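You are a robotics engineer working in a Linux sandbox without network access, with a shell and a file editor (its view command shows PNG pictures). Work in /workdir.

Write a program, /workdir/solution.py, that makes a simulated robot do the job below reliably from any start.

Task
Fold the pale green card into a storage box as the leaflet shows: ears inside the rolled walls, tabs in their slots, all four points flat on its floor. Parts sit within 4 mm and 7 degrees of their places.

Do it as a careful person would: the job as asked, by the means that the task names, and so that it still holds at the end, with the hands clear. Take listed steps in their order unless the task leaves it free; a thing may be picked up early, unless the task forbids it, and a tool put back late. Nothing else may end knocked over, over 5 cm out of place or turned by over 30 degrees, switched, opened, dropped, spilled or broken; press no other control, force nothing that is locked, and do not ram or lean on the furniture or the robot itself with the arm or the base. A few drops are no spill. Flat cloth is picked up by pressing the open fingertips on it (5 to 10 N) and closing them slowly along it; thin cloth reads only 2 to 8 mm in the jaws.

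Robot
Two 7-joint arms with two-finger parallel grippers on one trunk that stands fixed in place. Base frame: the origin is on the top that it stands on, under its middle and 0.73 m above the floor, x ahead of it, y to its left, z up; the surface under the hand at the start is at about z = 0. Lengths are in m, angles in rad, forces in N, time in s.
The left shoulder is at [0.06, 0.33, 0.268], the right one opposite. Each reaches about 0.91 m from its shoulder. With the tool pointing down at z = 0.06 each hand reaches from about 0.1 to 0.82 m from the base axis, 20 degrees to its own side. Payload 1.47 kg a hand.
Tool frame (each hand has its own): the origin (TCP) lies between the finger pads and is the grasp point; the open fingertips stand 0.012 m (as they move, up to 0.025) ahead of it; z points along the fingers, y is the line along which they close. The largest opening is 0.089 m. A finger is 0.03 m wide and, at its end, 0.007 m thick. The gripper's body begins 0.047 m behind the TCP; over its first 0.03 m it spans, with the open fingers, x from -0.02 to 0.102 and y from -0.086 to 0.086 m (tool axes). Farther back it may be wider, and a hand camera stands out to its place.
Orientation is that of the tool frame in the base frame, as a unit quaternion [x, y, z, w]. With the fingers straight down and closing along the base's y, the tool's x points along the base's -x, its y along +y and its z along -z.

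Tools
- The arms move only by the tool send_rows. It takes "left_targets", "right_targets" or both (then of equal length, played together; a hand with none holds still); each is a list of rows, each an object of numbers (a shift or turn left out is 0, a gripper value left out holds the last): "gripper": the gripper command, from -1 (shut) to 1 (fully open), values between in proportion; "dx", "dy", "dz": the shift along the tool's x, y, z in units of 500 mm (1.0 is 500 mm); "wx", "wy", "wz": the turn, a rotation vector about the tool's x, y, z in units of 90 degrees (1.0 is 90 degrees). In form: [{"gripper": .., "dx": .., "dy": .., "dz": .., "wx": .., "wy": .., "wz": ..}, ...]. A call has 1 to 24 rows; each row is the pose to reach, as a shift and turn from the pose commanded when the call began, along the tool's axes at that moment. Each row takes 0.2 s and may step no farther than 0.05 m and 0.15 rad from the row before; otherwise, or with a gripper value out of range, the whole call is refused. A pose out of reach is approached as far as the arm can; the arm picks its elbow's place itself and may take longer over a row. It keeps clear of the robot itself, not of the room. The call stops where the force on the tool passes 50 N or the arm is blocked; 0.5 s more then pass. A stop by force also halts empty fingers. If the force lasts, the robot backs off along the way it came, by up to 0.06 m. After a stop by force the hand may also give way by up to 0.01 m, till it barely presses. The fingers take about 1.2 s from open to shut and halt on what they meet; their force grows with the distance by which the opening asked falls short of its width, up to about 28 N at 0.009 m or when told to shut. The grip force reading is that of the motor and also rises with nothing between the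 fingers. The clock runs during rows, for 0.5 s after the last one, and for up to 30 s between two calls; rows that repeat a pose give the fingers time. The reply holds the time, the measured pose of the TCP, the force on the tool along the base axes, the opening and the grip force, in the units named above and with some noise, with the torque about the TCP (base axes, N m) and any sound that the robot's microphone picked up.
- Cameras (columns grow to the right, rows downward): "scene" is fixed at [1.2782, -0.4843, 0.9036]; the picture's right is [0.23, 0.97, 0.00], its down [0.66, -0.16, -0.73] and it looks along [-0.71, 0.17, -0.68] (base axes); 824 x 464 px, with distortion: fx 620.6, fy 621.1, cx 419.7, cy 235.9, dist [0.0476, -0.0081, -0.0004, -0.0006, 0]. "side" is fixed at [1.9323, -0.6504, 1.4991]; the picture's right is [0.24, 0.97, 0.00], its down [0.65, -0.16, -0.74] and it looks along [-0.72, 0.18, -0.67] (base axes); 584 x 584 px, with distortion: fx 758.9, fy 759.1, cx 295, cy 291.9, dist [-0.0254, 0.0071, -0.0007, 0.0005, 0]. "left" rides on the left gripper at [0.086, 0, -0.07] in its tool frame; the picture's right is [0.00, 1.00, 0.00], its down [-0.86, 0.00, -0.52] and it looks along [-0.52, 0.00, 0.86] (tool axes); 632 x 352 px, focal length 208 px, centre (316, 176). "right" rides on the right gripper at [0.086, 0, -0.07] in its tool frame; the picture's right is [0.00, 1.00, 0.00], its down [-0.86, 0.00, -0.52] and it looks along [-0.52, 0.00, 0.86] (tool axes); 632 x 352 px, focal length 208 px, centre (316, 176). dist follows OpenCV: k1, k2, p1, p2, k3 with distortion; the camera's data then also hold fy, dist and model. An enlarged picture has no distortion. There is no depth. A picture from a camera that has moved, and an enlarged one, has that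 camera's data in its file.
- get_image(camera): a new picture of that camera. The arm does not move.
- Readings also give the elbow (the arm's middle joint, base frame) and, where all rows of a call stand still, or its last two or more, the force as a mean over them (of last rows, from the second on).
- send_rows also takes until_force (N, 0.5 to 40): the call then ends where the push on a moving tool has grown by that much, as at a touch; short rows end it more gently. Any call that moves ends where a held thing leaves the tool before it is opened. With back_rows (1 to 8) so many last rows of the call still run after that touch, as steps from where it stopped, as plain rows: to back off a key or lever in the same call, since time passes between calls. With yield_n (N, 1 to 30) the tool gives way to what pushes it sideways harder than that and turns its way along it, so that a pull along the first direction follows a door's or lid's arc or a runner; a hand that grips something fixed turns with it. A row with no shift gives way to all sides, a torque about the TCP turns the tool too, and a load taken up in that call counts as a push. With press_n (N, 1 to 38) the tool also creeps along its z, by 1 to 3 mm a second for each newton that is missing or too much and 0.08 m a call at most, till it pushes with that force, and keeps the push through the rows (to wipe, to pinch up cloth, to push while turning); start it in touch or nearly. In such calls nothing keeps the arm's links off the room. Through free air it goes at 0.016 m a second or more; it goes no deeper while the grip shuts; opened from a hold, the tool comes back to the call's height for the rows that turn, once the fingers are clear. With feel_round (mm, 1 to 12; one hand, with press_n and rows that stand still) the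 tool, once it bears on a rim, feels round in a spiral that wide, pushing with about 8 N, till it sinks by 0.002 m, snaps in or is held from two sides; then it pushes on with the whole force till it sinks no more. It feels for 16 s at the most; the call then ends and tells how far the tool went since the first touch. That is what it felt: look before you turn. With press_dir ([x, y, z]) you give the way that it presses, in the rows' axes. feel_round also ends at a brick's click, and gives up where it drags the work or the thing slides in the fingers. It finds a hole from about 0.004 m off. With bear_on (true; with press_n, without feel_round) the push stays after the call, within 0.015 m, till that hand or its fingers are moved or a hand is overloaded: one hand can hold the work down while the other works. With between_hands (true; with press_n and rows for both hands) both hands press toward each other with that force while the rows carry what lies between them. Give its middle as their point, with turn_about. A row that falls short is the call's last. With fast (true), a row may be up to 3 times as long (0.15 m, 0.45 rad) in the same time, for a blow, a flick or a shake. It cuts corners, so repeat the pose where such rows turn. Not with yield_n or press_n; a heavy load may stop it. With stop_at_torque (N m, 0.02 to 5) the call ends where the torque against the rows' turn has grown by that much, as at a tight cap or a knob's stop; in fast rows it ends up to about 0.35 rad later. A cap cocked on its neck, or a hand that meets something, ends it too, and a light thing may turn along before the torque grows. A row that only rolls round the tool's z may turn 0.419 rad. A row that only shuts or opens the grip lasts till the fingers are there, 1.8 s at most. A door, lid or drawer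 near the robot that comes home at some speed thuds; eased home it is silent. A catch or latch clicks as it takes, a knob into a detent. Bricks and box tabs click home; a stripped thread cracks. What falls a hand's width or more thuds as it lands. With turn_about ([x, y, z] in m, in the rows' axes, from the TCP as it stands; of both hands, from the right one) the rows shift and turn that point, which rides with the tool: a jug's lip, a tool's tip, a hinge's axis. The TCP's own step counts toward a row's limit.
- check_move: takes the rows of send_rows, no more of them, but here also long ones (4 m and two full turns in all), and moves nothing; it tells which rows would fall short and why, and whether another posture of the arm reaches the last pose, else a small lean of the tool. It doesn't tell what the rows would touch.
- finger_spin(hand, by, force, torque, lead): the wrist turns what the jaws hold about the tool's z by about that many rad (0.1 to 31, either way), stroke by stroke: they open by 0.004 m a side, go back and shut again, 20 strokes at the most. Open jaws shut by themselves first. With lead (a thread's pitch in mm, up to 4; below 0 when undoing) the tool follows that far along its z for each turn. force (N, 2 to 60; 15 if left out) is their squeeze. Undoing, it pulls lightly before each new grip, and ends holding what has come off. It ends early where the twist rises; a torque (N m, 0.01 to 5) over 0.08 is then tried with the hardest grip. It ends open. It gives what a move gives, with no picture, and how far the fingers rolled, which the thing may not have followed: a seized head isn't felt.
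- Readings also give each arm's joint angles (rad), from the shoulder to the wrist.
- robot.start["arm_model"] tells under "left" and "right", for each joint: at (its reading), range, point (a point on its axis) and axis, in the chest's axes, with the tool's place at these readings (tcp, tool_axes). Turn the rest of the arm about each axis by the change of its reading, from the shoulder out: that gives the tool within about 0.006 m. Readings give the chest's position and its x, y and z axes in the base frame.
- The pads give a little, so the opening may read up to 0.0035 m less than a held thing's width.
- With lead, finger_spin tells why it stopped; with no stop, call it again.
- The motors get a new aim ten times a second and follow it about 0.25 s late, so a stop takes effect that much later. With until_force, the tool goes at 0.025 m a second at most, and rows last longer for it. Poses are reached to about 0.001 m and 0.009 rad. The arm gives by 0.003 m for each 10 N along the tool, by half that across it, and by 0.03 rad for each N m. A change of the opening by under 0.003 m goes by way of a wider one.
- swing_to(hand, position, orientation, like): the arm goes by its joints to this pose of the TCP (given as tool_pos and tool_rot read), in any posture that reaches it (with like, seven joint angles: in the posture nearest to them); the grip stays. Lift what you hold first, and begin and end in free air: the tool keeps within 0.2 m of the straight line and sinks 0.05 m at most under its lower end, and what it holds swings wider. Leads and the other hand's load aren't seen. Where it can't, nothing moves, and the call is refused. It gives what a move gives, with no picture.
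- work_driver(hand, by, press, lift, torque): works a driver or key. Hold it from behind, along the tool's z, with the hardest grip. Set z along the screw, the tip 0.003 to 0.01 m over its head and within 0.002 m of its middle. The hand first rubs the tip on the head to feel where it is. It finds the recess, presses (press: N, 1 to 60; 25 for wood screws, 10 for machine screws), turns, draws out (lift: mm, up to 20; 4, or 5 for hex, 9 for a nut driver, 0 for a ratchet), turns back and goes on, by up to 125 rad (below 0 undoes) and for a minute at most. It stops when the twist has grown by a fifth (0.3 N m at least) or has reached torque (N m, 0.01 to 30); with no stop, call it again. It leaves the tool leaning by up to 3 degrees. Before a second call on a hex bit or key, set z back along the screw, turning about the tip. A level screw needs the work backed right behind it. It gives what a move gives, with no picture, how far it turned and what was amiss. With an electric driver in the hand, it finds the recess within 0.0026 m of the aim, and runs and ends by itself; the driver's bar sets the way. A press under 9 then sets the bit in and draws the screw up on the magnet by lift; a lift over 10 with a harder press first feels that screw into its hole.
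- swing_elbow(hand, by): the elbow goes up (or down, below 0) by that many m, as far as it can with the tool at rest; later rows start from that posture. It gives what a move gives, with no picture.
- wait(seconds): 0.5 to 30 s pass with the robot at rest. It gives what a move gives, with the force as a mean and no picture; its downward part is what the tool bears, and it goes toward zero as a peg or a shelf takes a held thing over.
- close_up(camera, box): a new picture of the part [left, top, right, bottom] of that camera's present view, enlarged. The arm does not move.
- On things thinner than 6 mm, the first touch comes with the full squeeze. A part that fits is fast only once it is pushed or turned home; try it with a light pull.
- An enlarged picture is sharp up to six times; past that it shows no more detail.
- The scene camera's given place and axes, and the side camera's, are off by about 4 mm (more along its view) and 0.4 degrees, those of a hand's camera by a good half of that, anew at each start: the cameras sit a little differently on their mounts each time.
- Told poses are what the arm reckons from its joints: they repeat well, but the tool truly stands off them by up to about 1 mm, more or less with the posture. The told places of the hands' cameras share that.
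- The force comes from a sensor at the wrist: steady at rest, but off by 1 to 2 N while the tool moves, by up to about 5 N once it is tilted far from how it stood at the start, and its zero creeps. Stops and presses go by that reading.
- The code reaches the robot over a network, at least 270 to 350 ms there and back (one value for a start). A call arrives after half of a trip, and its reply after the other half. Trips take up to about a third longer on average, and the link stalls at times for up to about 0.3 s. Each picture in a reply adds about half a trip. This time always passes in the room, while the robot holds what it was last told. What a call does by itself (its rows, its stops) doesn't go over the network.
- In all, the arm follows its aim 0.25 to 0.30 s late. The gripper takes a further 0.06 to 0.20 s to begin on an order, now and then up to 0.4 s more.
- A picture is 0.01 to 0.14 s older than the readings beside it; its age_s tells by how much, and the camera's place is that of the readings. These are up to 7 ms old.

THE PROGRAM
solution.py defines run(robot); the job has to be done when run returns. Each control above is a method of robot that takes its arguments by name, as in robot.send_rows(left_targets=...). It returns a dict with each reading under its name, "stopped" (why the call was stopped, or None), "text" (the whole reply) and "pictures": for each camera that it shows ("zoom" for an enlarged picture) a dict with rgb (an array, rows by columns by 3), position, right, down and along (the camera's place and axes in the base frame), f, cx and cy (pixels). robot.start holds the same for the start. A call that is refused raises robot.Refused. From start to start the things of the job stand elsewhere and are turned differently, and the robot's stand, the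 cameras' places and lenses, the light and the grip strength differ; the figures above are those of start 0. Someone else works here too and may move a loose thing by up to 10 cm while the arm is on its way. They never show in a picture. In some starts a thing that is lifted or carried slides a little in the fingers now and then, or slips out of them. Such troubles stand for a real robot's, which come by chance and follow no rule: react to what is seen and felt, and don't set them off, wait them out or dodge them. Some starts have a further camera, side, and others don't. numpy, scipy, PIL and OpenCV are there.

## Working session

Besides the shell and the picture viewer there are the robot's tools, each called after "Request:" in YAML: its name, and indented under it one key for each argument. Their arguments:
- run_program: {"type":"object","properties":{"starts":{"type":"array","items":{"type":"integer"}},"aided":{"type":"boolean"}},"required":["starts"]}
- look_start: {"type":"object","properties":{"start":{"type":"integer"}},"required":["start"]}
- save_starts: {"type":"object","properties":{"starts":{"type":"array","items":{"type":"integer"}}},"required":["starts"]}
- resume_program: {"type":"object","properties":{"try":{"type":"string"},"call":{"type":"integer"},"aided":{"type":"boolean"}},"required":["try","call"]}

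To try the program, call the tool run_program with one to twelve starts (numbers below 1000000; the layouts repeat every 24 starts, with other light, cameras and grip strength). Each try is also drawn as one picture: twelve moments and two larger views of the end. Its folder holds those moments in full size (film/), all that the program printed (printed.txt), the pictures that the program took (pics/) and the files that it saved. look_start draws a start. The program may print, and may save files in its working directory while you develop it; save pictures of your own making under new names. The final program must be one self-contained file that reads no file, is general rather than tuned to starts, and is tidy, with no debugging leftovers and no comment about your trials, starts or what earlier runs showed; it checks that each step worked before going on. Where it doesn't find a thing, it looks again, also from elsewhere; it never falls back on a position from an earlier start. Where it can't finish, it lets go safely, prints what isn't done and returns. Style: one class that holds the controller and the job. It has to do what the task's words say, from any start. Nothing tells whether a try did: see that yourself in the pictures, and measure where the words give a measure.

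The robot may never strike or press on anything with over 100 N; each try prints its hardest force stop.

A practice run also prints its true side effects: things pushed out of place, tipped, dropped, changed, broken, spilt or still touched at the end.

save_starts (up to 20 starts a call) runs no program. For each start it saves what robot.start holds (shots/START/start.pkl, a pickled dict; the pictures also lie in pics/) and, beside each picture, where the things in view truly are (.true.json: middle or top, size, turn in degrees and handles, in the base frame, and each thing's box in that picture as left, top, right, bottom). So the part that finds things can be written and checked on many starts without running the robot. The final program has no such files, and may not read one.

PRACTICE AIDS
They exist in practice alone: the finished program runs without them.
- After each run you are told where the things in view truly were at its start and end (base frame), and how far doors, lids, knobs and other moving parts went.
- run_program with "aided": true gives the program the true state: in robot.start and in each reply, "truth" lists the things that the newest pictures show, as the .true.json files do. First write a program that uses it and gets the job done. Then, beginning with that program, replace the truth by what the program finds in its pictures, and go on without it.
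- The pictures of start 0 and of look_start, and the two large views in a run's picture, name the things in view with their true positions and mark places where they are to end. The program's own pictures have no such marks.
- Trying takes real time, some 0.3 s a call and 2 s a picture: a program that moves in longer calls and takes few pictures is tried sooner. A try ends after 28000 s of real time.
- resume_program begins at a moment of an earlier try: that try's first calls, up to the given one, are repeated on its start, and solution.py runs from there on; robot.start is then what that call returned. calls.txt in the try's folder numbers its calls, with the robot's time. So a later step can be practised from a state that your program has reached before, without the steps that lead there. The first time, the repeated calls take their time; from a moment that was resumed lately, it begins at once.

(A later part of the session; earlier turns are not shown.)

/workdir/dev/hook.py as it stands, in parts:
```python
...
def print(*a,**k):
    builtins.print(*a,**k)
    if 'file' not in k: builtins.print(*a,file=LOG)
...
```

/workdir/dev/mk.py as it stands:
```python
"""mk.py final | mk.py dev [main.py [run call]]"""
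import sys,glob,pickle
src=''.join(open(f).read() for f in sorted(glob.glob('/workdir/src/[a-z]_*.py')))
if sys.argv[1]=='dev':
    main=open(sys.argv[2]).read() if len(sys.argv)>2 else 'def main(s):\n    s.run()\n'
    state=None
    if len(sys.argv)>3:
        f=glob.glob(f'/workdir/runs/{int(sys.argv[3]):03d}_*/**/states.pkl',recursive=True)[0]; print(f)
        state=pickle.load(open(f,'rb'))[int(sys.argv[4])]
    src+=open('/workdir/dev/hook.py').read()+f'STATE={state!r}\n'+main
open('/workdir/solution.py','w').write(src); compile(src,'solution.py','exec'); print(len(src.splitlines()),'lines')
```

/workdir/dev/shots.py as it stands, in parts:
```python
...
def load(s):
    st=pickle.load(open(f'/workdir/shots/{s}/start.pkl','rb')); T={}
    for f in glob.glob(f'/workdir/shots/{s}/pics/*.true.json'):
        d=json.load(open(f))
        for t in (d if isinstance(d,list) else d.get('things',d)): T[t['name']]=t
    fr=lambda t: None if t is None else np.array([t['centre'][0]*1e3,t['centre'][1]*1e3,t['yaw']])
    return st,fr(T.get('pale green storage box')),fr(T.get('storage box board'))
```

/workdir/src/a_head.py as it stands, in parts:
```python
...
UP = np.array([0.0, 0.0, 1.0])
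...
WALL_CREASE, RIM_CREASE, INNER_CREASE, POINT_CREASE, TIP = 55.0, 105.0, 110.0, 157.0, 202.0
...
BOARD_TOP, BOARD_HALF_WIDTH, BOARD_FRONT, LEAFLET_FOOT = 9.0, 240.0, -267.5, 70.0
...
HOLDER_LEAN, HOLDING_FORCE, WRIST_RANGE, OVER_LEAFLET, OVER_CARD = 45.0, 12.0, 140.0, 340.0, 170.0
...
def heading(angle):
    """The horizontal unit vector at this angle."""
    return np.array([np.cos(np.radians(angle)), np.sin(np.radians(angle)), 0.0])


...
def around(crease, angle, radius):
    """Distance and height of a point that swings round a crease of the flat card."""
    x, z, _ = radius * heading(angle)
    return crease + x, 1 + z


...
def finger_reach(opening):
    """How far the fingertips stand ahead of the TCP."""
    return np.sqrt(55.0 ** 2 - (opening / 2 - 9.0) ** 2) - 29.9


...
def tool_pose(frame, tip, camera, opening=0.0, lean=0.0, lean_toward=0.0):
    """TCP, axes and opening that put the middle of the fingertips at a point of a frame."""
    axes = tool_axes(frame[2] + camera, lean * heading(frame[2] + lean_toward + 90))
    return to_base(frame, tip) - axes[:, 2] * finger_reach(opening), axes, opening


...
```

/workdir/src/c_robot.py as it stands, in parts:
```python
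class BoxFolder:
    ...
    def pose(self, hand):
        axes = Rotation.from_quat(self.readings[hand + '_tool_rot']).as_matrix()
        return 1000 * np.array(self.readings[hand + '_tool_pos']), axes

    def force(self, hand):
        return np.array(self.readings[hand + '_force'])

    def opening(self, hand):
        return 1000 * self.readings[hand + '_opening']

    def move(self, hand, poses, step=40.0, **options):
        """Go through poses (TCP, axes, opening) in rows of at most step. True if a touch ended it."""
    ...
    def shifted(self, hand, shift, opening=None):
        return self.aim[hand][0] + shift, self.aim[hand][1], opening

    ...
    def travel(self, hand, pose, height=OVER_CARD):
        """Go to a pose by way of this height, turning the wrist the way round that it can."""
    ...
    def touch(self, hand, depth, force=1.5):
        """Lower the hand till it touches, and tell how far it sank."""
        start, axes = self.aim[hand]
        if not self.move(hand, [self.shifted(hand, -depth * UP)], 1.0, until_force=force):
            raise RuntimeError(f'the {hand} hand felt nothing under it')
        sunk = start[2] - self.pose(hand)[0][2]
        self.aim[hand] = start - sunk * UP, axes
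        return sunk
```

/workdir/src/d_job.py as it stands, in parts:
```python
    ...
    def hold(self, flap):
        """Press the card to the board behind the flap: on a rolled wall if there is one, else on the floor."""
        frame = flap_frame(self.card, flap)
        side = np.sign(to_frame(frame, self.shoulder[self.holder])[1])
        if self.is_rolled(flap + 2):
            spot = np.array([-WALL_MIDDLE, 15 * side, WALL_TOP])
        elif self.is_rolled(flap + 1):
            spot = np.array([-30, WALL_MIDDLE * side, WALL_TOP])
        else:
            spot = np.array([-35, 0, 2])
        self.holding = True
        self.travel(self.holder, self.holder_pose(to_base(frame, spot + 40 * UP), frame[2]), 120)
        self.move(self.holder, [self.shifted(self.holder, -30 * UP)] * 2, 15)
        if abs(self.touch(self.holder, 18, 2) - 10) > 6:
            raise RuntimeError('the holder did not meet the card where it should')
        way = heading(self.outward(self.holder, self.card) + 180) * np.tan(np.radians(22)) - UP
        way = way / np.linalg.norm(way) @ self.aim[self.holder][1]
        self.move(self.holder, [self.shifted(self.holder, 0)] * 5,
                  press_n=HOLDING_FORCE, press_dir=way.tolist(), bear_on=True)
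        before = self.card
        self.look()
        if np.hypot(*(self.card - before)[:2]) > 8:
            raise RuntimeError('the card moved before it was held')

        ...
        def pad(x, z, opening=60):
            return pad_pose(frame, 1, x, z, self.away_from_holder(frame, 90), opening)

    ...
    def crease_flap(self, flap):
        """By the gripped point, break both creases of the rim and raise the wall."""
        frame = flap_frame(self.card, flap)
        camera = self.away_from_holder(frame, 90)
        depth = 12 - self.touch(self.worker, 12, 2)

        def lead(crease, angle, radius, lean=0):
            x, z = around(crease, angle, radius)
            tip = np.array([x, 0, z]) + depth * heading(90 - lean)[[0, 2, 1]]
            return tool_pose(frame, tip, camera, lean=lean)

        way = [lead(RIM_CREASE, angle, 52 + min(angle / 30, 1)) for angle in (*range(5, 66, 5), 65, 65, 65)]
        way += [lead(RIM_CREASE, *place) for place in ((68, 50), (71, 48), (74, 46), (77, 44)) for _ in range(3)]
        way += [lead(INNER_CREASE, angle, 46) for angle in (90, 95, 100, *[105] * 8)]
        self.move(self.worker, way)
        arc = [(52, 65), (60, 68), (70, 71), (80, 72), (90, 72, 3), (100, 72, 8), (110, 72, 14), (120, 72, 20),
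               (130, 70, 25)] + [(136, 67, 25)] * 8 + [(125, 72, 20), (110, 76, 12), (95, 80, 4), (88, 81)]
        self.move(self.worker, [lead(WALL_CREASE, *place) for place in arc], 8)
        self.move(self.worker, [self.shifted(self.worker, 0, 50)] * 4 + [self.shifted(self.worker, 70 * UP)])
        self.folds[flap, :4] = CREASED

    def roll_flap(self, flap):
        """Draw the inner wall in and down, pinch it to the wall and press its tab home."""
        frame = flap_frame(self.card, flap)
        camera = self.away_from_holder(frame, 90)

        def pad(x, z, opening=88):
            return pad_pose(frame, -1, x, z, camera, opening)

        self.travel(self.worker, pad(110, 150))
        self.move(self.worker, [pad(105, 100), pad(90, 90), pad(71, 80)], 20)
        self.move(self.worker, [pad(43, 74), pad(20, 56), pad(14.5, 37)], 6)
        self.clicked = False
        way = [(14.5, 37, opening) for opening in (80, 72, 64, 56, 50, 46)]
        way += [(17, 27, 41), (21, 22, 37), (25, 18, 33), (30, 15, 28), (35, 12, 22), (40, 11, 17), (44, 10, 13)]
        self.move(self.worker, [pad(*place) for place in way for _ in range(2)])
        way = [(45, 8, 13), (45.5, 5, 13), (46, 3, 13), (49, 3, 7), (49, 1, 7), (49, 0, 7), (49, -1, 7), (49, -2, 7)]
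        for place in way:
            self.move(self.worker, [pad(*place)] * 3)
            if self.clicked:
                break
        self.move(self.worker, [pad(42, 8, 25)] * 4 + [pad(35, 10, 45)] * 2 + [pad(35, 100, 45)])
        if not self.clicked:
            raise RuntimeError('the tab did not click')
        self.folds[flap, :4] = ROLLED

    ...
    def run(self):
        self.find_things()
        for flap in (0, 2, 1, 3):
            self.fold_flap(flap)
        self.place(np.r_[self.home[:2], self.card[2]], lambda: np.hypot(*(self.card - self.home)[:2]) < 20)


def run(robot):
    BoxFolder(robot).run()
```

```bash
cd /workdir && nproc && free -g | head -2
python - <<'E'
import re
p='/workdir/src/c_robot.py'; s=open(p).read()
s=s.replace('''        return sunk

''','''        return sunk

    def press(self, hand, force, rows, **options):
        """Press along the fingers with a force, and tell the height of their tips over the board."""
        axes = self.aim[hand][1]
        self.move(hand, [self.shifted(hand, 0)] * rows, press_n=force, **options)
        position = self.pose(hand)[0]
        return (position + axes[:, 2] * finger_reach(self.opening(hand)))[2] - BOARD_TOP

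''')
open(p,'w').write(s)
p='/workdir/src/d_job.py'; s=open(p).read()
s=s.replace('''        self.move(self.holder, [self.shifted(self.holder, 0)] * 5,
                  press_n=HOLDING_FORCE, press_dir=way.tolist(), bear_on=True)
''','''        self.press(self.holder, HOLDING_FORCE, 5, press_dir=way.tolist(), bear_on=True)
''')
a=s.index("        depth = 12 - self.touch(self.worker, 12, 2)"); b=s.index("    def roll_flap")
s=s[:a]+'''        depth = self.press(self.worker, 4, 6) - 1

        def lead(crease, angle, radius, lean=0):
            x, z = around(crease, angle, radius)
            tip = np.array([x, 0, z]) + depth * heading(90 - lean)[[0, 2, 1]]
            return tool_pose(frame, tip, camera, lean=lean)

        way = [lead(RIM_CREASE, angle, 52 + min(angle / 15, 2)) for angle in (*range(5, 66, 5), 65)]
        way += [lead(RIM_CREASE, *place) for place in ((68, 50), (71, 48), (74, 46), (77, 44)) for _ in range(3)]
        way += [lead(INNER_CREASE, angle, 44) for angle in (80, 85, 90, 90)]
        self.move(self.worker, way)
        strut = self.press(self.worker, 12, 10) - depth
        print('depth', round(depth, 1), 'strut', round(strut, 1), self.force(self.worker))
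        if VARIANT['stage3']:
            self.move(self.worker, [lead(INNER_CREASE, 92, 47)] * 4)
            arc = [(95, 49), (105, 50), (115, 50.5, 4), (125, 50.5, 8), (135, 50.5, 12), (143, 50.5, 16)] + [(150, 50.5, 20)] * 12
            self.move(self.worker, [lead(RIM_CREASE, *place) for place in arc], 8)
            self.move(self.worker, [lead(RIM_CREASE, *place) for place in ((140, 50.5, 14), (125, 51, 7), (110, 53))], 8)
        arc = [(60, 68), (70, 71), (80, 72), (90, 72, 3), (100, 72, 8), (110, 72, 14), (120, 72, 20),
               (130, 70, 25)] + [(136, 67, 25)] * 8 + [(125, 72, 20), (110, 72, 12), (100, 70, 4)]
        self.move(self.worker, [lead(WALL_CREASE, *place) for place in arc], 8)
        self.move(self.worker, [self.shifted(self.worker, 0, 50)] * 4 + [self.shifted(self.worker, 70 * UP)])
        self.folds[flap, :4] = VARIANT['creased']

'''+s[b:]
a=s.index("        self.travel(self.worker, pad(110, 150))"); b=s.index("        if not self.clicked:")
s=s[:a]+'''        self.travel(self.worker, pad(120, 150))
        self.move(self.worker, [pad(115, 100), pad(90, 90), pad(71, 80)], 20)
        self.move(self.worker, [pad(43, 72), pad(20, 54), pad(14.5, 37)], 6)
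        self.clicked = False
        way = [(14.5, 37, opening) for opening in (80, 72, 64, 56, 50, 46)]
        if VARIANT['low']:
            way += [(17, 24, 41), (21, 19, 37), (25, 15, 33), (30, 12, 28), (35, 9.5, 22), (40, 8, 17), (44, 7, 13)]
        else:
            way += [(17, 27, 41), (21, 22, 37), (25, 18, 33), (30, 15, 28), (35, 12, 22), (40, 11, 17), (44, 10, 13)]
        self.move(self.worker, [pad(*place) for place in way for _ in range(2)])
        self.move(self.worker, [pad(45.5, 6, 13)] * 2 + [pad(46, 4, 13)] * 2 + [pad(49, 3, 7)] * 4)
        print('seat', round(self.press(self.worker, 12, 14), 1), self.force(self.worker), self.clicked)
        self.move(self.worker, [pad(49, 6, 7)] * 2 + [pad(42, 8, 25)] * 4 + [pad(35, 10, 45)] * 2 + [pad(35, 100, 45)])
'''+s[b:]
open(p,'w').write(s)
p='/workdir/dev/mk.py'; s=open(p).read()
s=s.replace("""f=glob.glob(f'/workdir/runs/{int(sys.argv[3]):03d}_*/**/states.pkl',recursive=True)[0]; print(f)""","""f=glob.glob(f'/workdir/runs/{sys.argv[3]}*/**/states.pkl',recursive=True); print(f); f=sorted(f)[0]""")
open(p,'w').write(s)
E
ls shots | head -30; python - <<'E'
import pickle,json,glob
for k in (0,1,2,3,4,5,9,10,13,16,17):
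    try:
        st=pickle.load(open(f'/workdir/shots/{k}/start.pkl','rb'))
        print(k, st['left_tool_pos'], st['right_tool_pos'])
    except Exception as e: print(k,e)
E
```

```text
2
               total        used        free      shared  buff/cache   available
Mem:               3           0           3           0           0           3
0
1
10
11
12
13
14
15
16
17
18
19
2
20
21
22
23
3
4
5
6
7
8
9
0 [0.4611, -0.0337, 0.2439] [0.2556, -0.3856, 0.2511]
1 [0.4042, 0.4972, 0.3195] [0.3899, 0.0366, 0.3309]
2 [0.4623, -0.0086, 0.3185] [0.4317, -0.4477, 0.3128]
3 [0.4611, -0.0387, 0.2213] [0.3492, -0.5341, 0.3511]
4 [0.3469, 0.4062, 0.3357] [0.3883, 0.0498, 0.2823]
5 [0.3893, -0.0475, 0.2971] [0.3369, -0.5017, 0.3509]
9 [0.4369, 0.4682, 0.2746] [0.4594, 0.0562, 0.27]
10 [0.3824, 0.5142, 0.3101] [0.5141, 0.0227, 0.2619]
13 [0.2824, 0.4222, 0.3032] [0.3845, 0.0737, 0.3399]
16 [0.3898, 0.5086, 0.2839] [0.4557, 0.0783, 0.2767]
17 [0.4617, -0.0331, 0.3376] [0.3565, -0.5074, 0.3509]
```

```bash
cd /workdir && sed -i 's/self.press(self.worker, 12, 14)/self.press(self.worker, 11, 14)/' src/d_job.py && cat > dev/m2.py <<'E'
VARIANT={}
TAB={(0.4611,-0.0337):(1,0),(0.4617,-0.0331):(1,1),(0.4623,-0.0086):(0,1),(0.4042,0.4972):(1,1),(0.3898,0.5086):(1,0),(0.3469,0.4062):(0,1)}
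def main(s):
    p=s.robot.start['left_tool_pos']; k=min(TAB,key=lambda k:np.hypot(k[0]-p[0],k[1]-p[1]))
    VARIANT.update(stage3=TAB[k][0],low=TAB[k][1],creased=(45,60,50,-58) if TAB[k][0] else (45,27,48,-52)); print(VARIANT)
    s.run()
E
python dev/mk.py dev dev/m2.py
```

```text
907 lines
```

Request:
run_program:
  starts: [0,17,2,1,16,4]
  aided: true

```text
start 0: the program ran to its end; ended at 300 s after 133 calls; force stops 0; side effects: none; picture: runs/052_start0/film.png
truly, at the start (base frame, m): pale green storage box middle [0.513, -0.325, 0.01], turned -179.0 degrees; storage box leaflet middle [0.342, -0.506, 0.142], turned 136.0 degrees; pale green storage box right point middle [0.339, -0.33, 0.01], turned to -0.0 degrees (shut -90.0, open 0.0); pale green storage box front point middle [0.509, -0.152, 0.01], turned to -0.0 degrees (shut -90.0, open 0.0); pale green storage box right inner wall middle [0.379, -0.329, 0.01], turned to -0.0 degrees (shut 90.0, open 0.0); pale green storage box front inner wall middle [0.51, -0.192, 0.01], turned to -0.0 degrees (shut 90.0, open 0.0); pale green storage box right rim middle [0.406, -0.328, 0.01], turned to -0.0 degrees (shut 90.0, open 0.0); pale green storage box right far ear middle [0.436, -0.399, 0.01], turned to -0.0 degrees (shut 90.0, open 0.0); pale green storage box front rim middle [0.51, -0.218, 0.01], turned to -0.0 degrees (shut 90.0, open 0.0); pale green storage box right wall middle [0.433, -0.328, 0.01], turned to -0.0 degrees (shut 90.0, open 0.0); storage box board middle [0.456, -0.385, 0.005], turned 136.0 degrees; pale green storage box front wall middle [0.511, -0.245, 0.01], turned to -0.0 degrees (shut 90.0, open 0.0); pale green storage box right near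 ear middle [0.432, -0.256, 0.01], turned to -0.0 degrees (shut 90.0, open 0.0); pale green storage box left far ear middle [0.591, -0.251, 0.01], turned to -0.0 degrees (shut 90.0, open 0.0); pale green storage box back wall middle [0.515, -0.406, 0.01], turned to -0.0 degrees (shut 90.0, open 0.0); pale green storage box back rim middle [0.516, -0.433, 0.01], turned to -0.0 degrees (shut 90.0, open 0.0)
truly, at the end (base frame, m): pale green storage box middle [0.509, -0.324, 0.01], turned -177.0 degrees; pale green storage box left point middle [0.546, -0.322, 0.078], turned to -62.0 degrees (shut -90.0, open 0.0); pale green storage box left inner wall middle [0.574, -0.321, 0.057], turned to 77.5 degrees (shut 90.0, open 0.0); pale green storage box left rim middle [0.597, -0.32, 0.05], turned to 41.9 degrees (shut 90.0, open 0.0); pale green storage box left wall middle [0.581, -0.32, 0.029], turned to 48.8 degrees (shut 90.0, open 0.0); pale green storage box left near ear middle [0.569, -0.376, 0.041], turned to 83.7 degrees (shut 90.0, open 0.0); pale green storage box left far ear middle [0.563, -0.267, 0.041], turned to 85.5 degrees (shut 90.0, open 0.0); pale green storage box back wall middle [0.514, -0.404, 0.01], turned to 0.1 degrees (shut 90.0, open 0.0); pale green storage box front wall middle [0.505, -0.244, 0.01], turned to 0.2 degrees (shut 90.0, open 0.0); pale green storage box back rim middle [0.515, -0.432, 0.01], turned to -0.0 degrees (shut 90.0, open 0.0); pale green storage box front rim middle [0.504, -0.217, 0.01], turned to -0.0 degrees (shut 90.0, open 0.0); storage box board middle [0.456, -0.385, 0.005], turned 136.0 degrees; pale green storage box right wall middle [0.429, -0.328, 0.01], turned to 0.2 degrees (shut 90.0, open 0.0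); pale green storage box back inner wall middle [0.516, -0.458, 0.01], turned to -0.0 degrees (shut 90.0, open 0.0); pale green storage box front inner wall middle [0.502, -0.191, 0.01], turned to -0.0 degrees (shut 90.0, open 0.0); pale green storage box right far ear middle [0.434, -0.4, 0.01], turned to 0.0 degrees (shut 90.0, open 0.0)
truly, parts that move: pale green storage box right point turns from -90 (shut) to 0 (open) degrees: -0 at the start, -0 to -0 on the way, 0 at the end; pale green storage box front point turns from -90 (shut) to 0 (open) degrees: -0 at the start, -0 to -0 on the way, 0 at the end; pale green storage box right inner wall turns from 90 (shut) to 0 (open) degrees: -0 at the start, -0 to -0 on the way, -0 at the end; pale green storage box front inner wall turns from 90 (shut) to 0 (open) degrees: -0 at the start, -0 to -0 on the way, -0 at the end; pale green storage box right rim turns from 90 (shut) to 0 (open) degrees: -0 at the start, -0 to -0 on the way, -0 at the end; pale green storage box right far ear turns from 90 (shut) to 0 (open) degrees: -0 at the start, -0 to -0 on the way, 0 at the end; pale green storage box front rim turns from 90 (shut) to 0 (open) degrees: -0 at the start, -0 to -0 on the way, -0 at the end; pale green storage box right wall turns from 90 (shut) to 0 (open) degrees: -0 at the start, -0 to 0.2 on the way, 0.2 at the end
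{'stage3': 1, 'low': 0, 'creased': (45, 60, 50, -58)}
depth 6.1 strut 49.7 [ 2.3 -0.5 12.2]
seat 5.5 [-3.  -0.6  9.9] False
[132] !! roll_flap: the tab did not click
[132] !! fold_flap: the tab did not click
GAVE UP
END 133 l:49,42,78,-62,84,86 [45.  0.  0.  0.]

start 17: the program ran to its end; ended at 303 s after 139 calls; force stops 0; side effects: storage left point is still touched; picture: runs/052_start17/film.png
truly, at the start (base frame, m): pale green storage box middle [0.567, -0.343, 0.01], turned 179.0 degrees; storage box leaflet middle [0.389, -0.516, 0.142], turned 134.0 degrees; pale green storage box front point middle [0.57, -0.17, 0.01], turned to -0.0 degrees (shut -90.0, open 0.0); pale green storage box right far ear middle [0.487, -0.414, 0.01], turned to -0.0 degrees (shut 90.0, open 0.0); pale green storage box right point middle [0.393, -0.341, 0.01], turned to -0.0 degrees (shut -90.0, open 0.0); pale green storage box right inner wall middle [0.434, -0.341, 0.01], turned to -0.0 degrees (shut 90.0, open 0.0); pale green storage box front inner wall middle [0.569, -0.21, 0.01], turned to -0.0 degrees (shut 90.0, open 0.0); storage box board middle [0.508, -0.401, 0.005], turned 134.0 degrees; pale green storage box right rim middle [0.46, -0.342, 0.01], turned to -0.0 degrees (shut 90.0, open 0.0); pale green storage box back point middle [0.564, -0.517, 0.01], turned to -0.0 degrees (shut -90.0, open 0.0); pale green storage box front rim middle [0.569, -0.236, 0.01], turned to -0.0 degrees (shut 90.0, open 0.0); pale green storage box back inner wall middle [0.565, -0.477, 0.01], turned to -0.0 degrees (shut 90.0, open 0.0); pale green storage box right wall middle [0.487, -0.342, 0.01], turned to -0.0 degrees (shut 90.0, open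 0.0); pale green storage box back rim middle [0.566, -0.451, 0.01], turned to -0.0 degrees (shut 90.0, open 0.0); pale green storage box right near ear middle [0.489, -0.27, 0.01], turned to -0.0 degrees (shut 90.0, open 0.0); pale green storage box back wall middle [0.566, -0.424, 0.01], turned to -0.0 degrees (shut 90.0, open 0.0)
truly, at the end (base frame, m): pale green storage box middle [0.505, -0.261, 0.01], turned 179.0 degrees; pale green storage box left point middle [0.541, -0.261, 0.079], turned to -60.8 degrees (shut -90.0, open 0.0); pale green storage box left inner wall middle [0.569, -0.262, 0.058], turned to 78.7 degrees (shut 90.0, open 0.0); pale green storage box left rim middle [0.592, -0.262, 0.051], turned to 38.9 degrees (shut 90.0, open 0.0); pale green storage box left wall middle [0.576, -0.262, 0.029], turned to 49.8 degrees (shut 90.0, open 0.0); pale green storage box left near ear middle [0.56, -0.316, 0.041], turned to 83.6 degrees (shut 90.0, open 0.0); pale green storage box left far ear middle [0.562, -0.207, 0.041], turned to 83.2 degrees (shut 90.0, open 0.0); pale green storage box back wall middle [0.504, -0.341, 0.01], turned to 0.1 degrees (shut 90.0, open 0.0); pale green storage box front wall middle [0.506, -0.18, 0.01], turned to 0.1 degrees (shut 90.0, open 0.0); pale green storage box back rim middle [0.503, -0.368, 0.01], turned to 0.0 degrees (shut 90.0, open 0.0); pale green storage box front rim middle [0.507, -0.153, 0.01], turned to -0.0 degrees (shut 90.0, open 0.0); pale green storage box right wall middle [0.425, -0.259, 0.01], turned to 0.1 degrees (shut 90.0, open 0.0); pale green storage box back inner wall middle [0.503, -0.394, 0.01], turned to 0.0 degrees (shut 90.0, open 0.0); pale green storage box front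 inner wall middle [0.507, -0.127, 0.01], turned to -0.0 degrees (shut 90.0, open 0.0); storage box board middle [0.508, -0.401, 0.005], turned 134.0 degrees; pale green storage box right far ear middle [0.425, -0.331, 0.01], turned to 0.0 degrees (shut 90.0, open 0.0)
truly, parts that move: pale green storage box front point turns from -90 (shut) to 0 (open) degrees: -0 at the start, -0 to -0 on the way, -0 at the end; pale green storage box right far ear turns from 90 (shut) to 0 (open) degrees: -0 at the start, -0 to -0 on the way, 0 at the end; pale green storage box right point turns from -90 (shut) to 0 (open) degrees: -0 at the start, -0 to -0 on the way, -0 at the end; pale green storage box right inner wall turns from 90 (shut) to 0 (open) degrees: -0 at the start, -0 to -0 on the way, -0 at the end; pale green storage box front inner wall turns from 90 (shut) to 0 (open) degrees: -0 at the start, -0 to -0 on the way, -0 at the end; pale green storage box right rim turns from 90 (shut) to 0 (open) degrees: -0 at the start, -0 to -0 on the way, -0 at the end; pale green storage box back point turns from -90 (shut) to 0 (open) degrees: -0 at the start, -0 to -0 on the way, -0 at the end; pale green storage box front rim turns from 90 (shut) to 0 (open) degrees: -0 at the start, -0 to -0 on the way, -0 at the end
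{'stage3': 1, 'low': 1, 'creased': (45, 60, 50, -58)}
depth 6.5 strut 49.1 [ 1.9  0.4 11.6]
seat 5.3 [-4.6  0.5 10.4] False
[138] !! roll_flap: the tab did not click
[138] !! fold_flap: the tab did not click
GAVE UP
END 139 l:50,39,79,-61,84,83 [45.  0.  0.  0.]

start 2: the program ran to its end; ended at 248 s after 111 calls; force stops 0; side effects: storage left point is still touched; picture: runs/052_start2/film.png
truly, at the start (base frame, m): pale green storage box middle [0.512, -0.332, 0.01], turned 178.0 degrees; storage box leaflet middle [0.331, -0.502, 0.142], turned 133.0 degrees; pale green storage box right far ear middle [0.431, -0.401, 0.01], turned to -0.0 degrees (shut 90.0, open 0.0); pale green storage box back rim middle [0.509, -0.439, 0.01], turned to -0.0 degrees (shut 90.0, open 0.0); pale green storage box back inner wall middle [0.508, -0.465, 0.01], turned to -0.0 degrees (shut 90.0, open 0.0); storage box board middle [0.452, -0.388, 0.005], turned 133.0 degrees; pale green storage box back wall middle [0.51, -0.412, 0.01], turned to -0.0 degrees (shut 90.0, open 0.0); pale green storage box back point middle [0.507, -0.505, 0.01], turned to -0.0 degrees (shut -90.0, open 0.0); pale green storage box right wall middle [0.432, -0.329, 0.01], turned to -0.0 degrees (shut 90.0, open 0.0); pale green storage box right rim middle [0.405, -0.328, 0.01], turned to -0.0 degrees (shut 90.0, open 0.0); pale green storage box right inner wall middle [0.378, -0.328, 0.01], turned to -0.0 degrees (shut 90.0, open 0.0); pale green storage box right point middle [0.338, -0.327, 0.01], turned to -0.0 degrees (shut -90.0, open 0.0); pale green storage box left near ear middle [0.589, -0.406, 0.01], turned to -0.0 degrees (shut 90.0, open 0.0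); pale green storage box front point middle [0.517, -0.158, 0.01], turned to -0.0 degrees (shut -90.0, open 0.0); pale green storage box right near ear middle [0.435, -0.257, 0.01], turned to -0.0 degrees (shut 90.0, open 0.0); pale green storage box left wall middle [0.592, -0.334, 0.01], turned to -0.0 degrees (shut 90.0, open 0.0)
truly, at the end (base frame, m): pale green storage box middle [0.502, -0.331, 0.01], turned 178.0 degrees; pale green storage box left point middle [0.537, -0.332, 0.083], turned to -60.7 degrees (shut -90.0, open 0.0); pale green storage box left inner wall middle [0.564, -0.333, 0.061], turned to 98.7 degrees (shut 90.0, open 0.0); pale green storage box left rim middle [0.587, -0.334, 0.053], turned to 11.7 degrees (shut 90.0, open 0.0); pale green storage box left wall middle [0.571, -0.333, 0.031], turned to 55.3 degrees (shut 90.0, open 0.0); pale green storage box left far ear middle [0.557, -0.278, 0.041], turned to 84.1 degrees (shut 90.0, open 0.0); pale green storage box left near ear middle [0.554, -0.387, 0.041], turned to 83.8 degrees (shut 90.0, open 0.0); pale green storage box front wall middle [0.505, -0.251, 0.01], turned to 0.1 degrees (shut 90.0, open 0.0); pale green storage box back wall middle [0.5, -0.411, 0.01], turned to 0.1 degrees (shut 90.0, open 0.0); pale green storage box front rim middle [0.505, -0.224, 0.01], turned to -0.0 degrees (shut 90.0, open 0.0); pale green storage box back rim middle [0.499, -0.438, 0.01], turned to -0.0 degrees (shut 90.0, open 0.0); storage box board middle [0.452, -0.388, 0.005], turned 133.0 degrees; pale green storage box right wall middle [0.422, -0.329, 0.01], turned to 0.1 degrees (shut 90.0, open 0.0); pale green storage box front inner wall middle [0.506, -0.197, 0.01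], turned to -0.0 degrees (shut 90.0, open 0.0); pale green storage box back inner wall middle [0.498, -0.465, 0.01], turned to -0.0 degrees (shut 90.0, open 0.0); pale green storage box right near ear middle [0.425, -0.257, 0.01], turned to 0.0 degrees (shut 90.0, open 0.0)
truly, parts that move: pale green storage box right far ear turns from 90 (shut) to 0 (open) degrees: -0 at the start, -0 to -0 on the way, 0 at the end; pale green storage box back rim turns from 90 (shut) to 0 (open) degrees: -0 at the start, -0 to -0 on the way, -0 at the end; pale green storage box back inner wall turns from 90 (shut) to 0 (open) degrees: -0 at the start, -0 to -0 on the way, -0 at the end; pale green storage box back wall turns from 90 (shut) to 0 (open) degrees: -0 at the start, -0 to 0.1 on the way, 0.1 at the end; pale green storage box back point turns from -90 (shut) to 0 (open) degrees: -0 at the start, -0 to -0 on the way, -0 at the end; pale green storage box right wall turns from 90 (shut) to 0 (open) degrees: -0 at the start, -0 to 0.1 on the way, 0.1 at the end; pale green storage box right rim turns from 90 (shut) to 0 (open) degrees: -0 at the start, -0 to -0 on the way, -0 at the end; pale green storage box right inner wall turns from 90 (shut) to 0 (open) degrees: -0 at the start, -0 to -0 on the way, -0 at the end
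{'stage3': 0, 'low': 1, 'creased': (45, 27, 48, -52)}
depth 4.9 strut 48.5 [ 2.1 -1.6 11.7]
seat 8.6 [-0.6 -1.1 10.9] False
[110] !! roll_flap: the tab did not click
[110] !! fold_flap: the tab did not click
GAVE UP
END 111 l:55,12,99,-61,84,84 [45.  0.  0.  0.]

start 1: the program ran to its end; ended at 251 s after 115 calls; force stops 0; side effects: storage left point is still touched; picture: runs/052_start1/film.png
truly, at the start (base frame, m): pale green storage box middle [0.385, 0.436, 0.01], turned -91.0 degrees; pale green storage box left wall middle [0.386, 0.516, 0.01], turned to -0.0 degrees (shut 90.0, open 0.0); pale green storage box left rim middle [0.386, 0.543, 0.01], turned to -0.0 degrees (shut 90.0, open 0.0); pale green storage box left near ear middle [0.458, 0.514, 0.01], turned to -0.0 degrees (shut 90.0, open 0.0); pale green storage box left inner wall middle [0.387, 0.569, 0.01], turned to -0.0 degrees (shut 90.0, open 0.0); pale green storage box back wall middle [0.465, 0.435, 0.01], turned to -0.0 degrees (shut 90.0, open 0.0); pale green storage box left far ear middle [0.314, 0.516, 0.01], turned to -0.0 degrees (shut 90.0, open 0.0); pale green storage box back rim middle [0.492, 0.434, 0.01], turned to -0.0 degrees (shut 90.0, open 0.0); pale green storage box left point middle [0.387, 0.61, 0.01], turned to -0.0 degrees (shut -90.0, open 0.0); pale green storage box front wall middle [0.305, 0.437, 0.01], turned to -0.0 degrees (shut 90.0, open 0.0); pale green storage box back inner wall middle [0.519, 0.434, 0.01], turned to -0.0 degrees (shut 90.0, open 0.0); storage box board middle [0.442, 0.377, 0.005], turned -136.0 degrees; pale green storage box front rim middle [0.277, 0.437, 0.01], turned to -0.0 degrees (shut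 90.0, open 0.0); pale green storage box right wall middle [0.384, 0.356, 0.01], turned to -0.0 degrees (shut 90.0, open 0.0); pale green storage box right far ear middle [0.456, 0.355, 0.01], turned to -0.0 degrees (shut 90.0, open 0.0); pale green storage box front inner wall middle [0.251, 0.438, 0.01], turned to -0.0 degrees (shut 90.0, open 0.0)
truly, at the end (base frame, m): pale green storage box middle [0.384, 0.432, 0.01], turned -90.0 degrees; pale green storage box left point middle [0.384, 0.47, 0.082], turned to -57.5 degrees (shut -90.0, open 0.0); pale green storage box left inner wall middle [0.384, 0.497, 0.06], turned to 80.8 degrees (shut 90.0, open 0.0); pale green storage box left rim middle [0.384, 0.52, 0.05], turned to 33.1 degrees (shut 90.0, open 0.0); pale green storage box left wall middle [0.384, 0.503, 0.029], turned to 49.3 degrees (shut 90.0, open 0.0); pale green storage box left far ear middle [0.329, 0.488, 0.041], turned to 85.2 degrees (shut 90.0, open 0.0); pale green storage box left near ear middle [0.439, 0.488, 0.041], turned to 81.8 degrees (shut 90.0, open 0.0); pale green storage box back wall middle [0.464, 0.432, 0.01], turned to 0.1 degrees (shut 90.0, open 0.0); pale green storage box front wall middle [0.303, 0.432, 0.01], turned to 0.1 degrees (shut 90.0, open 0.0); pale green storage box back rim middle [0.491, 0.432, 0.01], turned to -0.0 degrees (shut 90.0, open 0.0); pale green storage box front rim middle [0.276, 0.432, 0.01], turned to -0.0 degrees (shut 90.0, open 0.0); storage box board middle [0.442, 0.377, 0.005], turned -136.0 degrees; pale green storage box right wall middle [0.383, 0.352, 0.01], turned to 0.0 degrees (shut 90.0, open 0.0); pale green storage box back inner wall middle [0.517, 0.431, 0.01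], turned to -0.0 degrees (shut 90.0, open 0.0); pale green storage box front inner wall middle [0.25, 0.432, 0.01], turned to -0.0 degrees (shut 90.0, open 0.0); pale green storage box right far ear middle [0.455, 0.352, 0.01], turned to 0.0 degrees (shut 90.0, open 0.0)
truly, parts that move: pale green storage box left wall turns from 90 (shut) to 0 (open) degrees: -0 at the start, -0.3 to 91.4 on the way, 49.3 at the end; pale green storage box left rim turns from 90 (shut) to 0 (open) degrees: -0 at the start, -0.1 to 55.3 on the way, 33.1 at the end; pale green storage box left near ear turns from 90 (shut) to 0 (open) degrees: -0 at the start, -0 to 143.7 on the way, 81.8 at the end; pale green storage box left inner wall turns from 90 (shut) to 0 (open) degrees: -0 at the start, -0 to 136.5 on the way, 80.8 at the end; pale green storage box back wall turns from 90 (shut) to 0 (open) degrees: -0 at the start, -0 to 0.1 on the way, 0.1 at the end; pale green storage box left far ear turns from 90 (shut) to 0 (open) degrees: -0 at the start, -0 to 149 on the way, 85.2 at the end; pale green storage box back rim turns from 90 (shut) to 0 (open) degrees: -0 at the start, -0 to -0 on the way, -0 at the end; pale green storage box left point turns from -90 (shut) to 0 (open) degrees: -0 at the start, -131.4 to 89.8 on the way, -57.5 at the end
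{'stage3': 1, 'low': 1, 'creased': (45, 60, 50, -58)}
depth 7.0 strut 48.7 [-1.1  1.9 11.3]
seat 6.6 [-1.7 -4.  10.6] False
[114] !! roll_flap: the tab did not click
[114] !! fold_flap: the tab did not click
GAVE UP
END 115 l:49,33,81,-58,82,85 [45.  0.  0.  0.]

start 16: the program ran to its end; ended at 304 s after 137 calls; force stops 0; side effects: storage right is still touched; storage right inner is still touched; storage right point is still touched; picture: runs/052_start16/film.png
truly, at the start (base frame, m): pale green storage box middle [0.326, 0.427, 0.01], turned 4.0 degrees; pale green storage box right far ear middle [0.4, 0.504, 0.01], turned to -0.0 degrees (shut 90.0, open 0.0); pale green storage box back wall middle [0.32, 0.507, 0.01], turned to -0.0 degrees (shut 90.0, open 0.0); pale green storage box back rim middle [0.318, 0.534, 0.01], turned to -0.0 degrees (shut 90.0, open 0.0); pale green storage box right wall middle [0.406, 0.433, 0.01], turned to -0.0 degrees (shut 90.0, open 0.0); pale green storage box right rim middle [0.433, 0.435, 0.01], turned to 0.0 degrees (shut 90.0, open 0.0); pale green storage box back inner wall middle [0.316, 0.56, 0.01], turned to 0.0 degrees (shut 90.0, open 0.0); pale green storage box right inner wall middle [0.459, 0.437, 0.01], turned to 0.0 degrees (shut 90.0, open 0.0); pale green storage box back point middle [0.313, 0.6, 0.01], turned to -0.0 degrees (shut -90.0, open 0.0); storage box leaflet middle [0.583, 0.271, 0.142], turned -133.0 degrees; pale green storage box right point middle [0.499, 0.44, 0.01], turned to -0.0 degrees (shut -90.0, open 0.0); pale green storage box left near ear middle [0.241, 0.493, 0.01], turned to -0.0 degrees (shut 90.0, open 0.0); pale green storage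 box right near ear middle [0.41, 0.361, 0.01], turned to -0.0 degrees (shut 90.0, open 0.0); storage box board middle [0.461, 0.385, 0.005], turned -133.0 degrees; pale green storage box left wall middle [0.246, 0.421, 0.01], turned to -0.0 degrees (shut 90.0, open 0.0); pale green storage box front wall middle [0.332, 0.347, 0.01], turned to -0.0 degrees (shut 90.0, open 0.0)
truly, at the end (base frame, m): pale green storage box middle [0.367, 0.42, 0.01], turned 94.0 degrees; pale green storage box right inner wall middle [0.363, 0.473, 0.04], turned to 139.4 degrees (shut 90.0, open 0.0); pale green storage box right wall middle [0.363, 0.475, 0.035], turned to 88.9 degrees (shut 90.0, open 0.0); pale green storage box right rim middle [0.363, 0.474, 0.062], turned to 42.0 degrees (shut 90.0, open 0.0); pale green storage box right point middle [0.364, 0.457, 0.015], turned to -85.0 degrees (shut -90.0, open 0.0); pale green storage box right far ear middle [0.31, 0.452, 0.035], turned to 84.5 degrees (shut 90.0, open 0.0); pale green storage box right near ear middle [0.419, 0.46, 0.035], turned to 82.8 degrees (shut 90.0, open 0.0); pale green storage box back wall middle [0.287, 0.414, 0.01], turned to 0.1 degrees (shut 90.0, open 0.0); pale green storage box front wall middle [0.447, 0.426, 0.01], turned to 0.1 degrees (shut 90.0, open 0.0); pale green storage box back rim middle [0.259, 0.412, 0.01], turned to -0.0 degrees (shut 90.0, open 0.0); pale green storage box front rim middle [0.474, 0.428, 0.01], turned to -0.0 degrees (shut 90.0, open 0.0); pale green storage box left wall middle [0.372, 0.34, 0.01], turned to 0.0 degrees (shut 90.0, open 0.0); storage box board middle [0.461, 0.384, 0.005], turned -133.0 degrees; pale green storage box back inner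 wall middle [0.233, 0.411, 0.01], turned to -0.0 degrees (shut 90.0, open 0.0); pale green storage box front inner wall middle [0.5, 0.429, 0.01], turned to -0.0 degrees (shut 90.0, open 0.0); pale green storage box left near ear middle [0.3, 0.336, 0.01], turned to 0.2 degrees (shut 90.0, open 0.0)
truly, parts that move: pale green storage box right far ear turns from 90 (shut) to 0 (open) degrees: -0 at the start, -0 to 148.4 on the way, 84.5 at the end; pale green storage box back wall turns from 90 (shut) to 0 (open) degrees: -0 at the start, -0 to 0.1 on the way, 0.1 at the end; pale green storage box back rim turns from 90 (shut) to 0 (open) degrees: -0 at the start, -0 to -0 on the way, -0 at the end; pale green storage box right wall turns from 90 (shut) to 0 (open) degrees: -0 at the start, -0.6 to 92.2 on the way, 88.9 at the end; pale green storage box right rim turns from 90 (shut) to 0 (open) degrees: 0 at the start, -0.1 to 47.4 on the way, 42 at the end; pale green storage box back inner wall turns from 90 (shut) to 0 (open) degrees: 0 at the start, 0 to 0 on the way, -0 at the end; pale green storage box right inner wall turns from 90 (shut) to 0 (open) degrees: 0 at the start, 0 to 146 on the way, 139.4 at the end; pale green storage box back point turns from -90 (shut) to 0 (open) degrees: -0 at the start, -0 to -0 on the way, -0 at the end
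{'stage3': 1, 'low': 0, 'creased': (45, 60, 50, -58)}
depth 11.1 strut 48.8 [-2.6  0.6 11.6]
[136] !! roll_flap: the left arm fell short of its aim (stopped in row 8 (left hand): the held thing left the tool; the commanded pose is now the measured one)
[136] !! fold_flap: the left arm fell short of its aim (stopped in row 8 (left hand): the held thing left the tool; the commanded pose is now the measured one)
GAVE UP
END 137 r:86,44,137,-83,83,84 [45.  0.  0.  0.]

start 4: the program ran to its end; ended at 519 s after 234 calls; force stops 0; side effects: none; picture: runs/052_start4/film.png
truly, at the start (base frame, m): pale green storage box middle [0.4, 0.457, 0.01], turned -93.0 degrees; pale green storage box right near ear middle [0.324, 0.382, 0.01], turned to -0.0 degrees (shut 90.0, open 0.0); pale green storage box right wall middle [0.395, 0.377, 0.01], turned to -0.0 degrees (shut 90.0, open 0.0); pale green storage box front wall middle [0.32, 0.462, 0.01], turned to -0.0 degrees (shut 90.0, open 0.0); pale green storage box right rim middle [0.394, 0.35, 0.01], turned to -0.0 degrees (shut 90.0, open 0.0); pale green storage box front rim middle [0.293, 0.464, 0.01], turned to -0.0 degrees (shut 90.0, open 0.0); pale green storage box right inner wall middle [0.392, 0.324, 0.01], turned to -0.0 degrees (shut 90.0, open 0.0); pale green storage box front inner wall middle [0.266, 0.465, 0.01], turned to -0.0 degrees (shut 90.0, open 0.0); storage box leaflet middle [0.565, 0.272, 0.142], turned -138.0 degrees; storage box board middle [0.455, 0.396, 0.005], turned -138.0 degrees; pale green storage box right far ear middle [0.467, 0.374, 0.01], turned to -0.0 degrees (shut 90.0, open 0.0); pale green storage box right point middle [0.39, 0.284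, 0.01], turned to -0.0 degrees (shut -90.0, open 0.0); pale green storage box front point middle [0.227, 0.468, 0.01], turned to -0.0 degrees (shut -90.0, open 0.0); pale green storage box left far ear middle [0.333, 0.541, 0.01], turned to -0.0 degrees (shut 90.0, open 0.0); pale green storage box back wall middle [0.48, 0.453, 0.01], turned to -0.0 degrees (shut 90.0, open 0.0); pale green storage box left wall middle [0.405, 0.537, 0.01], turned to -0.0 degrees (shut 90.0, open 0.0)
truly, at the end (base frame, m): pale green storage box middle [0.363, 0.438, 0.01], turned 88.0 degrees; pale green storage box right rim middle [0.365, 0.493, 0.061], turned to 57.8 degrees (shut 90.0, open 0.0); pale green storage box right inner wall middle [0.365, 0.485, 0.04], turned to 108.8 degrees (shut 90.0, open 0.0); pale green storage box right wall middle [0.365, 0.494, 0.035], turned to 87.5 degrees (shut 90.0, open 0.0); pale green storage box right far ear middle [0.31, 0.477, 0.035], turned to 84.0 degrees (shut 90.0, open 0.0); pale green storage box right near ear middle [0.42, 0.473, 0.035], turned to 81.5 degrees (shut 90.0, open 0.0); pale green storage box right point middle [0.364, 0.462, 0.015], turned to -68.2 degrees (shut -90.0, open 0.0); pale green storage box left rim middle [0.361, 0.382, 0.06], turned to 89.5 degrees (shut 90.0, open 0.0); pale green storage box left inner wall middle [0.361, 0.386, 0.037], turned to 89.7 degrees (shut 90.0, open 0.0); pale green storage box left near ear middle [0.306, 0.402, 0.036], turned to 81.1 degrees (shut 90.0, open 0.0); pale green storage box left far ear middle [0.416, 0.399, 0.036], turned to 84.9 degrees (shut 90.0, open 0.0); pale green storage box left point middle [0.362, 0.405, 0.013], turned to -83.8 degrees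 (shut -90.0, open 0.0); pale green storage box left wall middle [0.361, 0.381, 0.035], turned to 85.7 degrees (shut 90.0, open 0.0); pale green storage box back wall middle [0.283, 0.441, 0.01], turned to 0.1 degrees (shut 90.0, open 0.0); pale green storage box front wall middle [0.443, 0.435, 0.01], turned to 0.1 degrees (shut 90.0, open 0.0); pale green storage box back rim middle [0.256, 0.442, 0.01], turned to -0.0 degrees (shut 90.0, open 0.0)
truly, parts that move: pale green storage box right near ear turns from 90 (shut) to 0 (open) degrees: -0 at the start, -0 to 142.6 on the way, 81.5 at the end; pale green storage box right wall turns from 90 (shut) to 0 (open) degrees: -0 at the start, -0.4 to 90.9 on the way, 87.5 at the end; pale green storage box front wall turns from 90 (shut) to 0 (open) degrees: -0 at the start, -0 to 0.3 on the way, 0.1 at the end; pale green storage box right rim turns from 90 (shut) to 0 (open) degrees: -0 at the start, -0.1 to 65 on the way, 57.8 at the end; pale green storage box front rim turns from 90 (shut) to 0 (open) degrees: -0 at the start, -0 to -0 on the way, -0 at the end; pale green storage box right inner wall turns from 90 (shut) to 0 (open) degrees: -0 at the start, -0 to 140.9 on the way, 108.8 at the end; pale green storage box front inner wall turns from 90 (shut) to 0 (open) degrees: -0 at the start, -0 to -0 on the way, -0 at the end; pale green storage box right far ear turns from 90 (shut) to 0 (open) degrees: -0 at the start, -0 to 146.8 on the way, 84 at the end
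{'stage3': 0, 'low': 1, 'creased': (45, 27, 48, -52)}
depth 10.7 strut 49.0 [-2.2  0.8 12. ]
seat 4.3 [-4.  -1.9 12.3] True
depth 10.2 strut 49.2 [-1.9  1.5 12.1]
seat 6.3 [-1.4 -4.  10.6] False
[233] !! roll_flap: the tab did not click
[233] !! fold_flap: the tab did not click
GAVE UP
END 234 l:86,90,90,-84,81,85 r:88,58,109,-68,82,84 [90.  0. 45.  0.]
```

```bash
cd /workdir; for k in 0 17 2 1 16 4; do echo == $k; grep -E 'snap|depth|seat|click|look' runs/052_start$k/log.txt | sed 's/  */ /g; s/card \[.*err//' | awk '/depth/{p=1} p' | cut -c1-110; done
```

```text
== 0
depth 6.1 strut 49.7 [ 2.3 -0.5 12.2]
 [103] snap l:0,2,91,-3,84,86
 [105] snap l:14,54,112,-110,84,86
 [109] snap l:55,33,74,-77,84,86
 [111] snap l:48,?,64,-66,84,86
[118 t270] look q[0.93]  [ 0.2 -0.2 -0.1] l:48,28,64,-66,84,86
 [120] snap l:48,28,64,-66,84,86
 [126] snap l:77,47,134,-73,84,86
 [128] snap l:84,56,126,-82,84,86
 [130] snap l:84,75,108,-84,84,86
seat 5.5 [-3. -0.6 9.9] False
 [132] snap l:49,42,78,-62,84,86
[132] !! roll_flap: the tab did not click
[132] !! fold_flap: the tab did not click
 [133] snap fail l:49,42,78,-62,84,86
== 17
depth 6.5 strut 49.1 [ 1.9 0.4 11.6]
 [109] snap l:0,2,90,-3,84,83
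 [111] snap l:14,52,112,-109,84,83
 [115] snap l:54,32,75,-76,84,83
 [117] snap l:48,27,64,-66,84,83
[124 t273] look q[0.86]  [-0.4 0.4 -0.1] l:48,27,64,-66,84,83
 [126] snap l:48,27,64,-66,84,83
 [132] snap l:80,48,133,-75,84,83
 [134] snap l:88,50,132,-85,84,83
 [136] snap l:88,69,114,-88,84,83
seat 5.3 [-4.6 0.5 10.4] False
 [138] snap l:50,39,79,-61,84,83
[138] !! roll_flap: the tab did not click
[138] !! fold_flap: the tab did not click
 [139] snap fail l:50,39,79,-61,84,83
== 2
depth 4.9 strut 48.5 [ 2.1 -1.6 11.7]
 [87] snap l:57,14,91,-77,84,84
 [89] snap l:48,?,51,-56,84,84
[96 t218] look q[0.77]  [-0.1 0.7 0.2] l:48,7,51,-56,84,84
 [98] snap l:48,7,51,-56,84,84
 [104] snap l:92,16,155,-76,84,84
 [106] snap l:86,24,156,-80,84,84
 [108] snap l:86,25,155,-79,84,84
seat 8.6 [-0.6 -1.1 10.9] False
 [110] snap l:55,12,98,-61,84,84
[110] !! roll_flap: the tab did not click
[110] !! fold_flap: the tab did not click
 [111] snap fail l:55,12,99,-61,84,84
== 1
depth 7.0 strut 48.7 [-1.1 1.9 11.3]
 [85] snap l:0,5,86,0,82,85
 [87] snap l:7,46,115,-98,82,85
 [91] snap l:54,27,77,-72,82,85
 [93] snap l:47,?,65,-62,82,85
[100 t221] look q[0.73]  [ 0.4 0.3 -0.2] l:47,24,65,-62,82,85
 [102] snap l:47,24,65,-62,82,85
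 [108] snap l:77,44,136,-73,82,85
 [110] snap l:87,50,132,-84,82,85
 [112] snap l:86,55,127,-84,82,85
seat 6.6 [-1.7 -4. 10.6] False
 [114] snap l:49,33,81,-58,82,85
[114] !! roll_flap: the tab did not click
[114] !! fold_flap: the tab did not click
 [115] snap fail l:49,33,81,-58,82,85
== 16
depth 11.1 strut 48.8 [-2.6 0.6 11.6]
 [112] snap r:0,1,91,-2,83,84
 [114] snap r:10,43,119,-102,83,84
 [118] snap r:54,24,80,-72,83,84
 [120] snap r:48,?,68,-62,83,84
[127 t282] look q[0.76]  [-0.7 -0.9 0.1] r:48,20,68,-62,83,84
 [129] snap r:48,20,68,-62,83,84
 [135] snap r:79,35,146,-74,83,84
 [137] snap fail r:86,44,137,-83,83,84
== 4
depth 10.7 strut 49.0 [-2.2 0.8 12. ]
 [87] snap l:53,33,72,-73,81,85
 [89] snap l:47,?,46,-56,81,85
[96 t222] look q[0.77]  [ 1. -0.3 -0. ] l:47,21,46,-56,81,85
 [98] snap l:47,21,46,-56,81,85
 [104] snap l:88,46,126,-75,81,85
 [106] snap l:89,68,112,-86,81,85
 <107> heard: click
 [108] snap l:88,91,91,-89,81,85
seat 4.3 [-4. -1.9 12.3] True
 [110] snap l:88,91,88,-87,81,85
[114 t257] look q[0.84]  [ 0.9 -0. -0.2] l:88,91,88,-87,81,85
 [116] snap l:88,91,88,-87,81,85
 [123] snap l:88,90,91,-89,81,85 tilt 2
 [125] snap l:88,88,91,-86,81,85
[130 t294] look q[0.78]  [ 1.3 -0.4 0.1] l:88,88,91,-86,81,85 r:0,1,?,?,0,0
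 [132] snap l:88,88,91,-86,81,85
 [137] snap l:89,87,94,-90,81,85
 [139] snap l:89,85,94,-87,81,85
[143 t316] look q[0.94]  [ 1.1 -0.6 0.2] l:89,85,94,-87,81,85
[151 t332] look q[0.67, 0.67]  [ 1. -0.3 -0. ] l:87,85,94,-85,81,85
 [203] snap l:87,89,90,-85,81,85 r:0,0,0,90,82,84
 [206] snap l:87,89,90,-85,81,85 r:0,10,78,2,82,84
 [208] snap l:87,89,90,-85,81,85 r:0,8,81,2,82,84
depth 10.2 strut 49.2 [-1.9 1.5 12.1]
 [211] snap l:87,90,90,-85,81,85 r:54,35,68,-72,82,84
 [213] snap l:88,90,90,-86,81,85 r:?,25,45,-55,82,84 tilt 1
[219 t488] look q[0.56, 0.56]  [ 2.6 -3.4 1.4] l:86,90,90,-84,81,85 r:54,24,45,-56,82,84
 [221] snap l:?,90,90,-84,81,85 r:54,24,45,-56,82,84
 [227] snap l:86,90,90,-84,81,85 r:84,46,134,-79,82,84
 [229] snap l:86,90,90,-84,81,85 r:88,64,118,-87,82,84
 [231] snap l:86,90,90,-84,81,85 r:88,65,118,-88,82,84
seat 6.3 [-1.4 -4. 10.6] False
 [233] snap l:86,90,90,-84,81,85 r:88,58,109,-68,82,84
[233] !! roll_flap: the tab did not click
[233] !! fold_flap: the tab did not click
 [234] snap fail l:86,90,90,-84,81,85 r:88,58,109,-68,82,84
```

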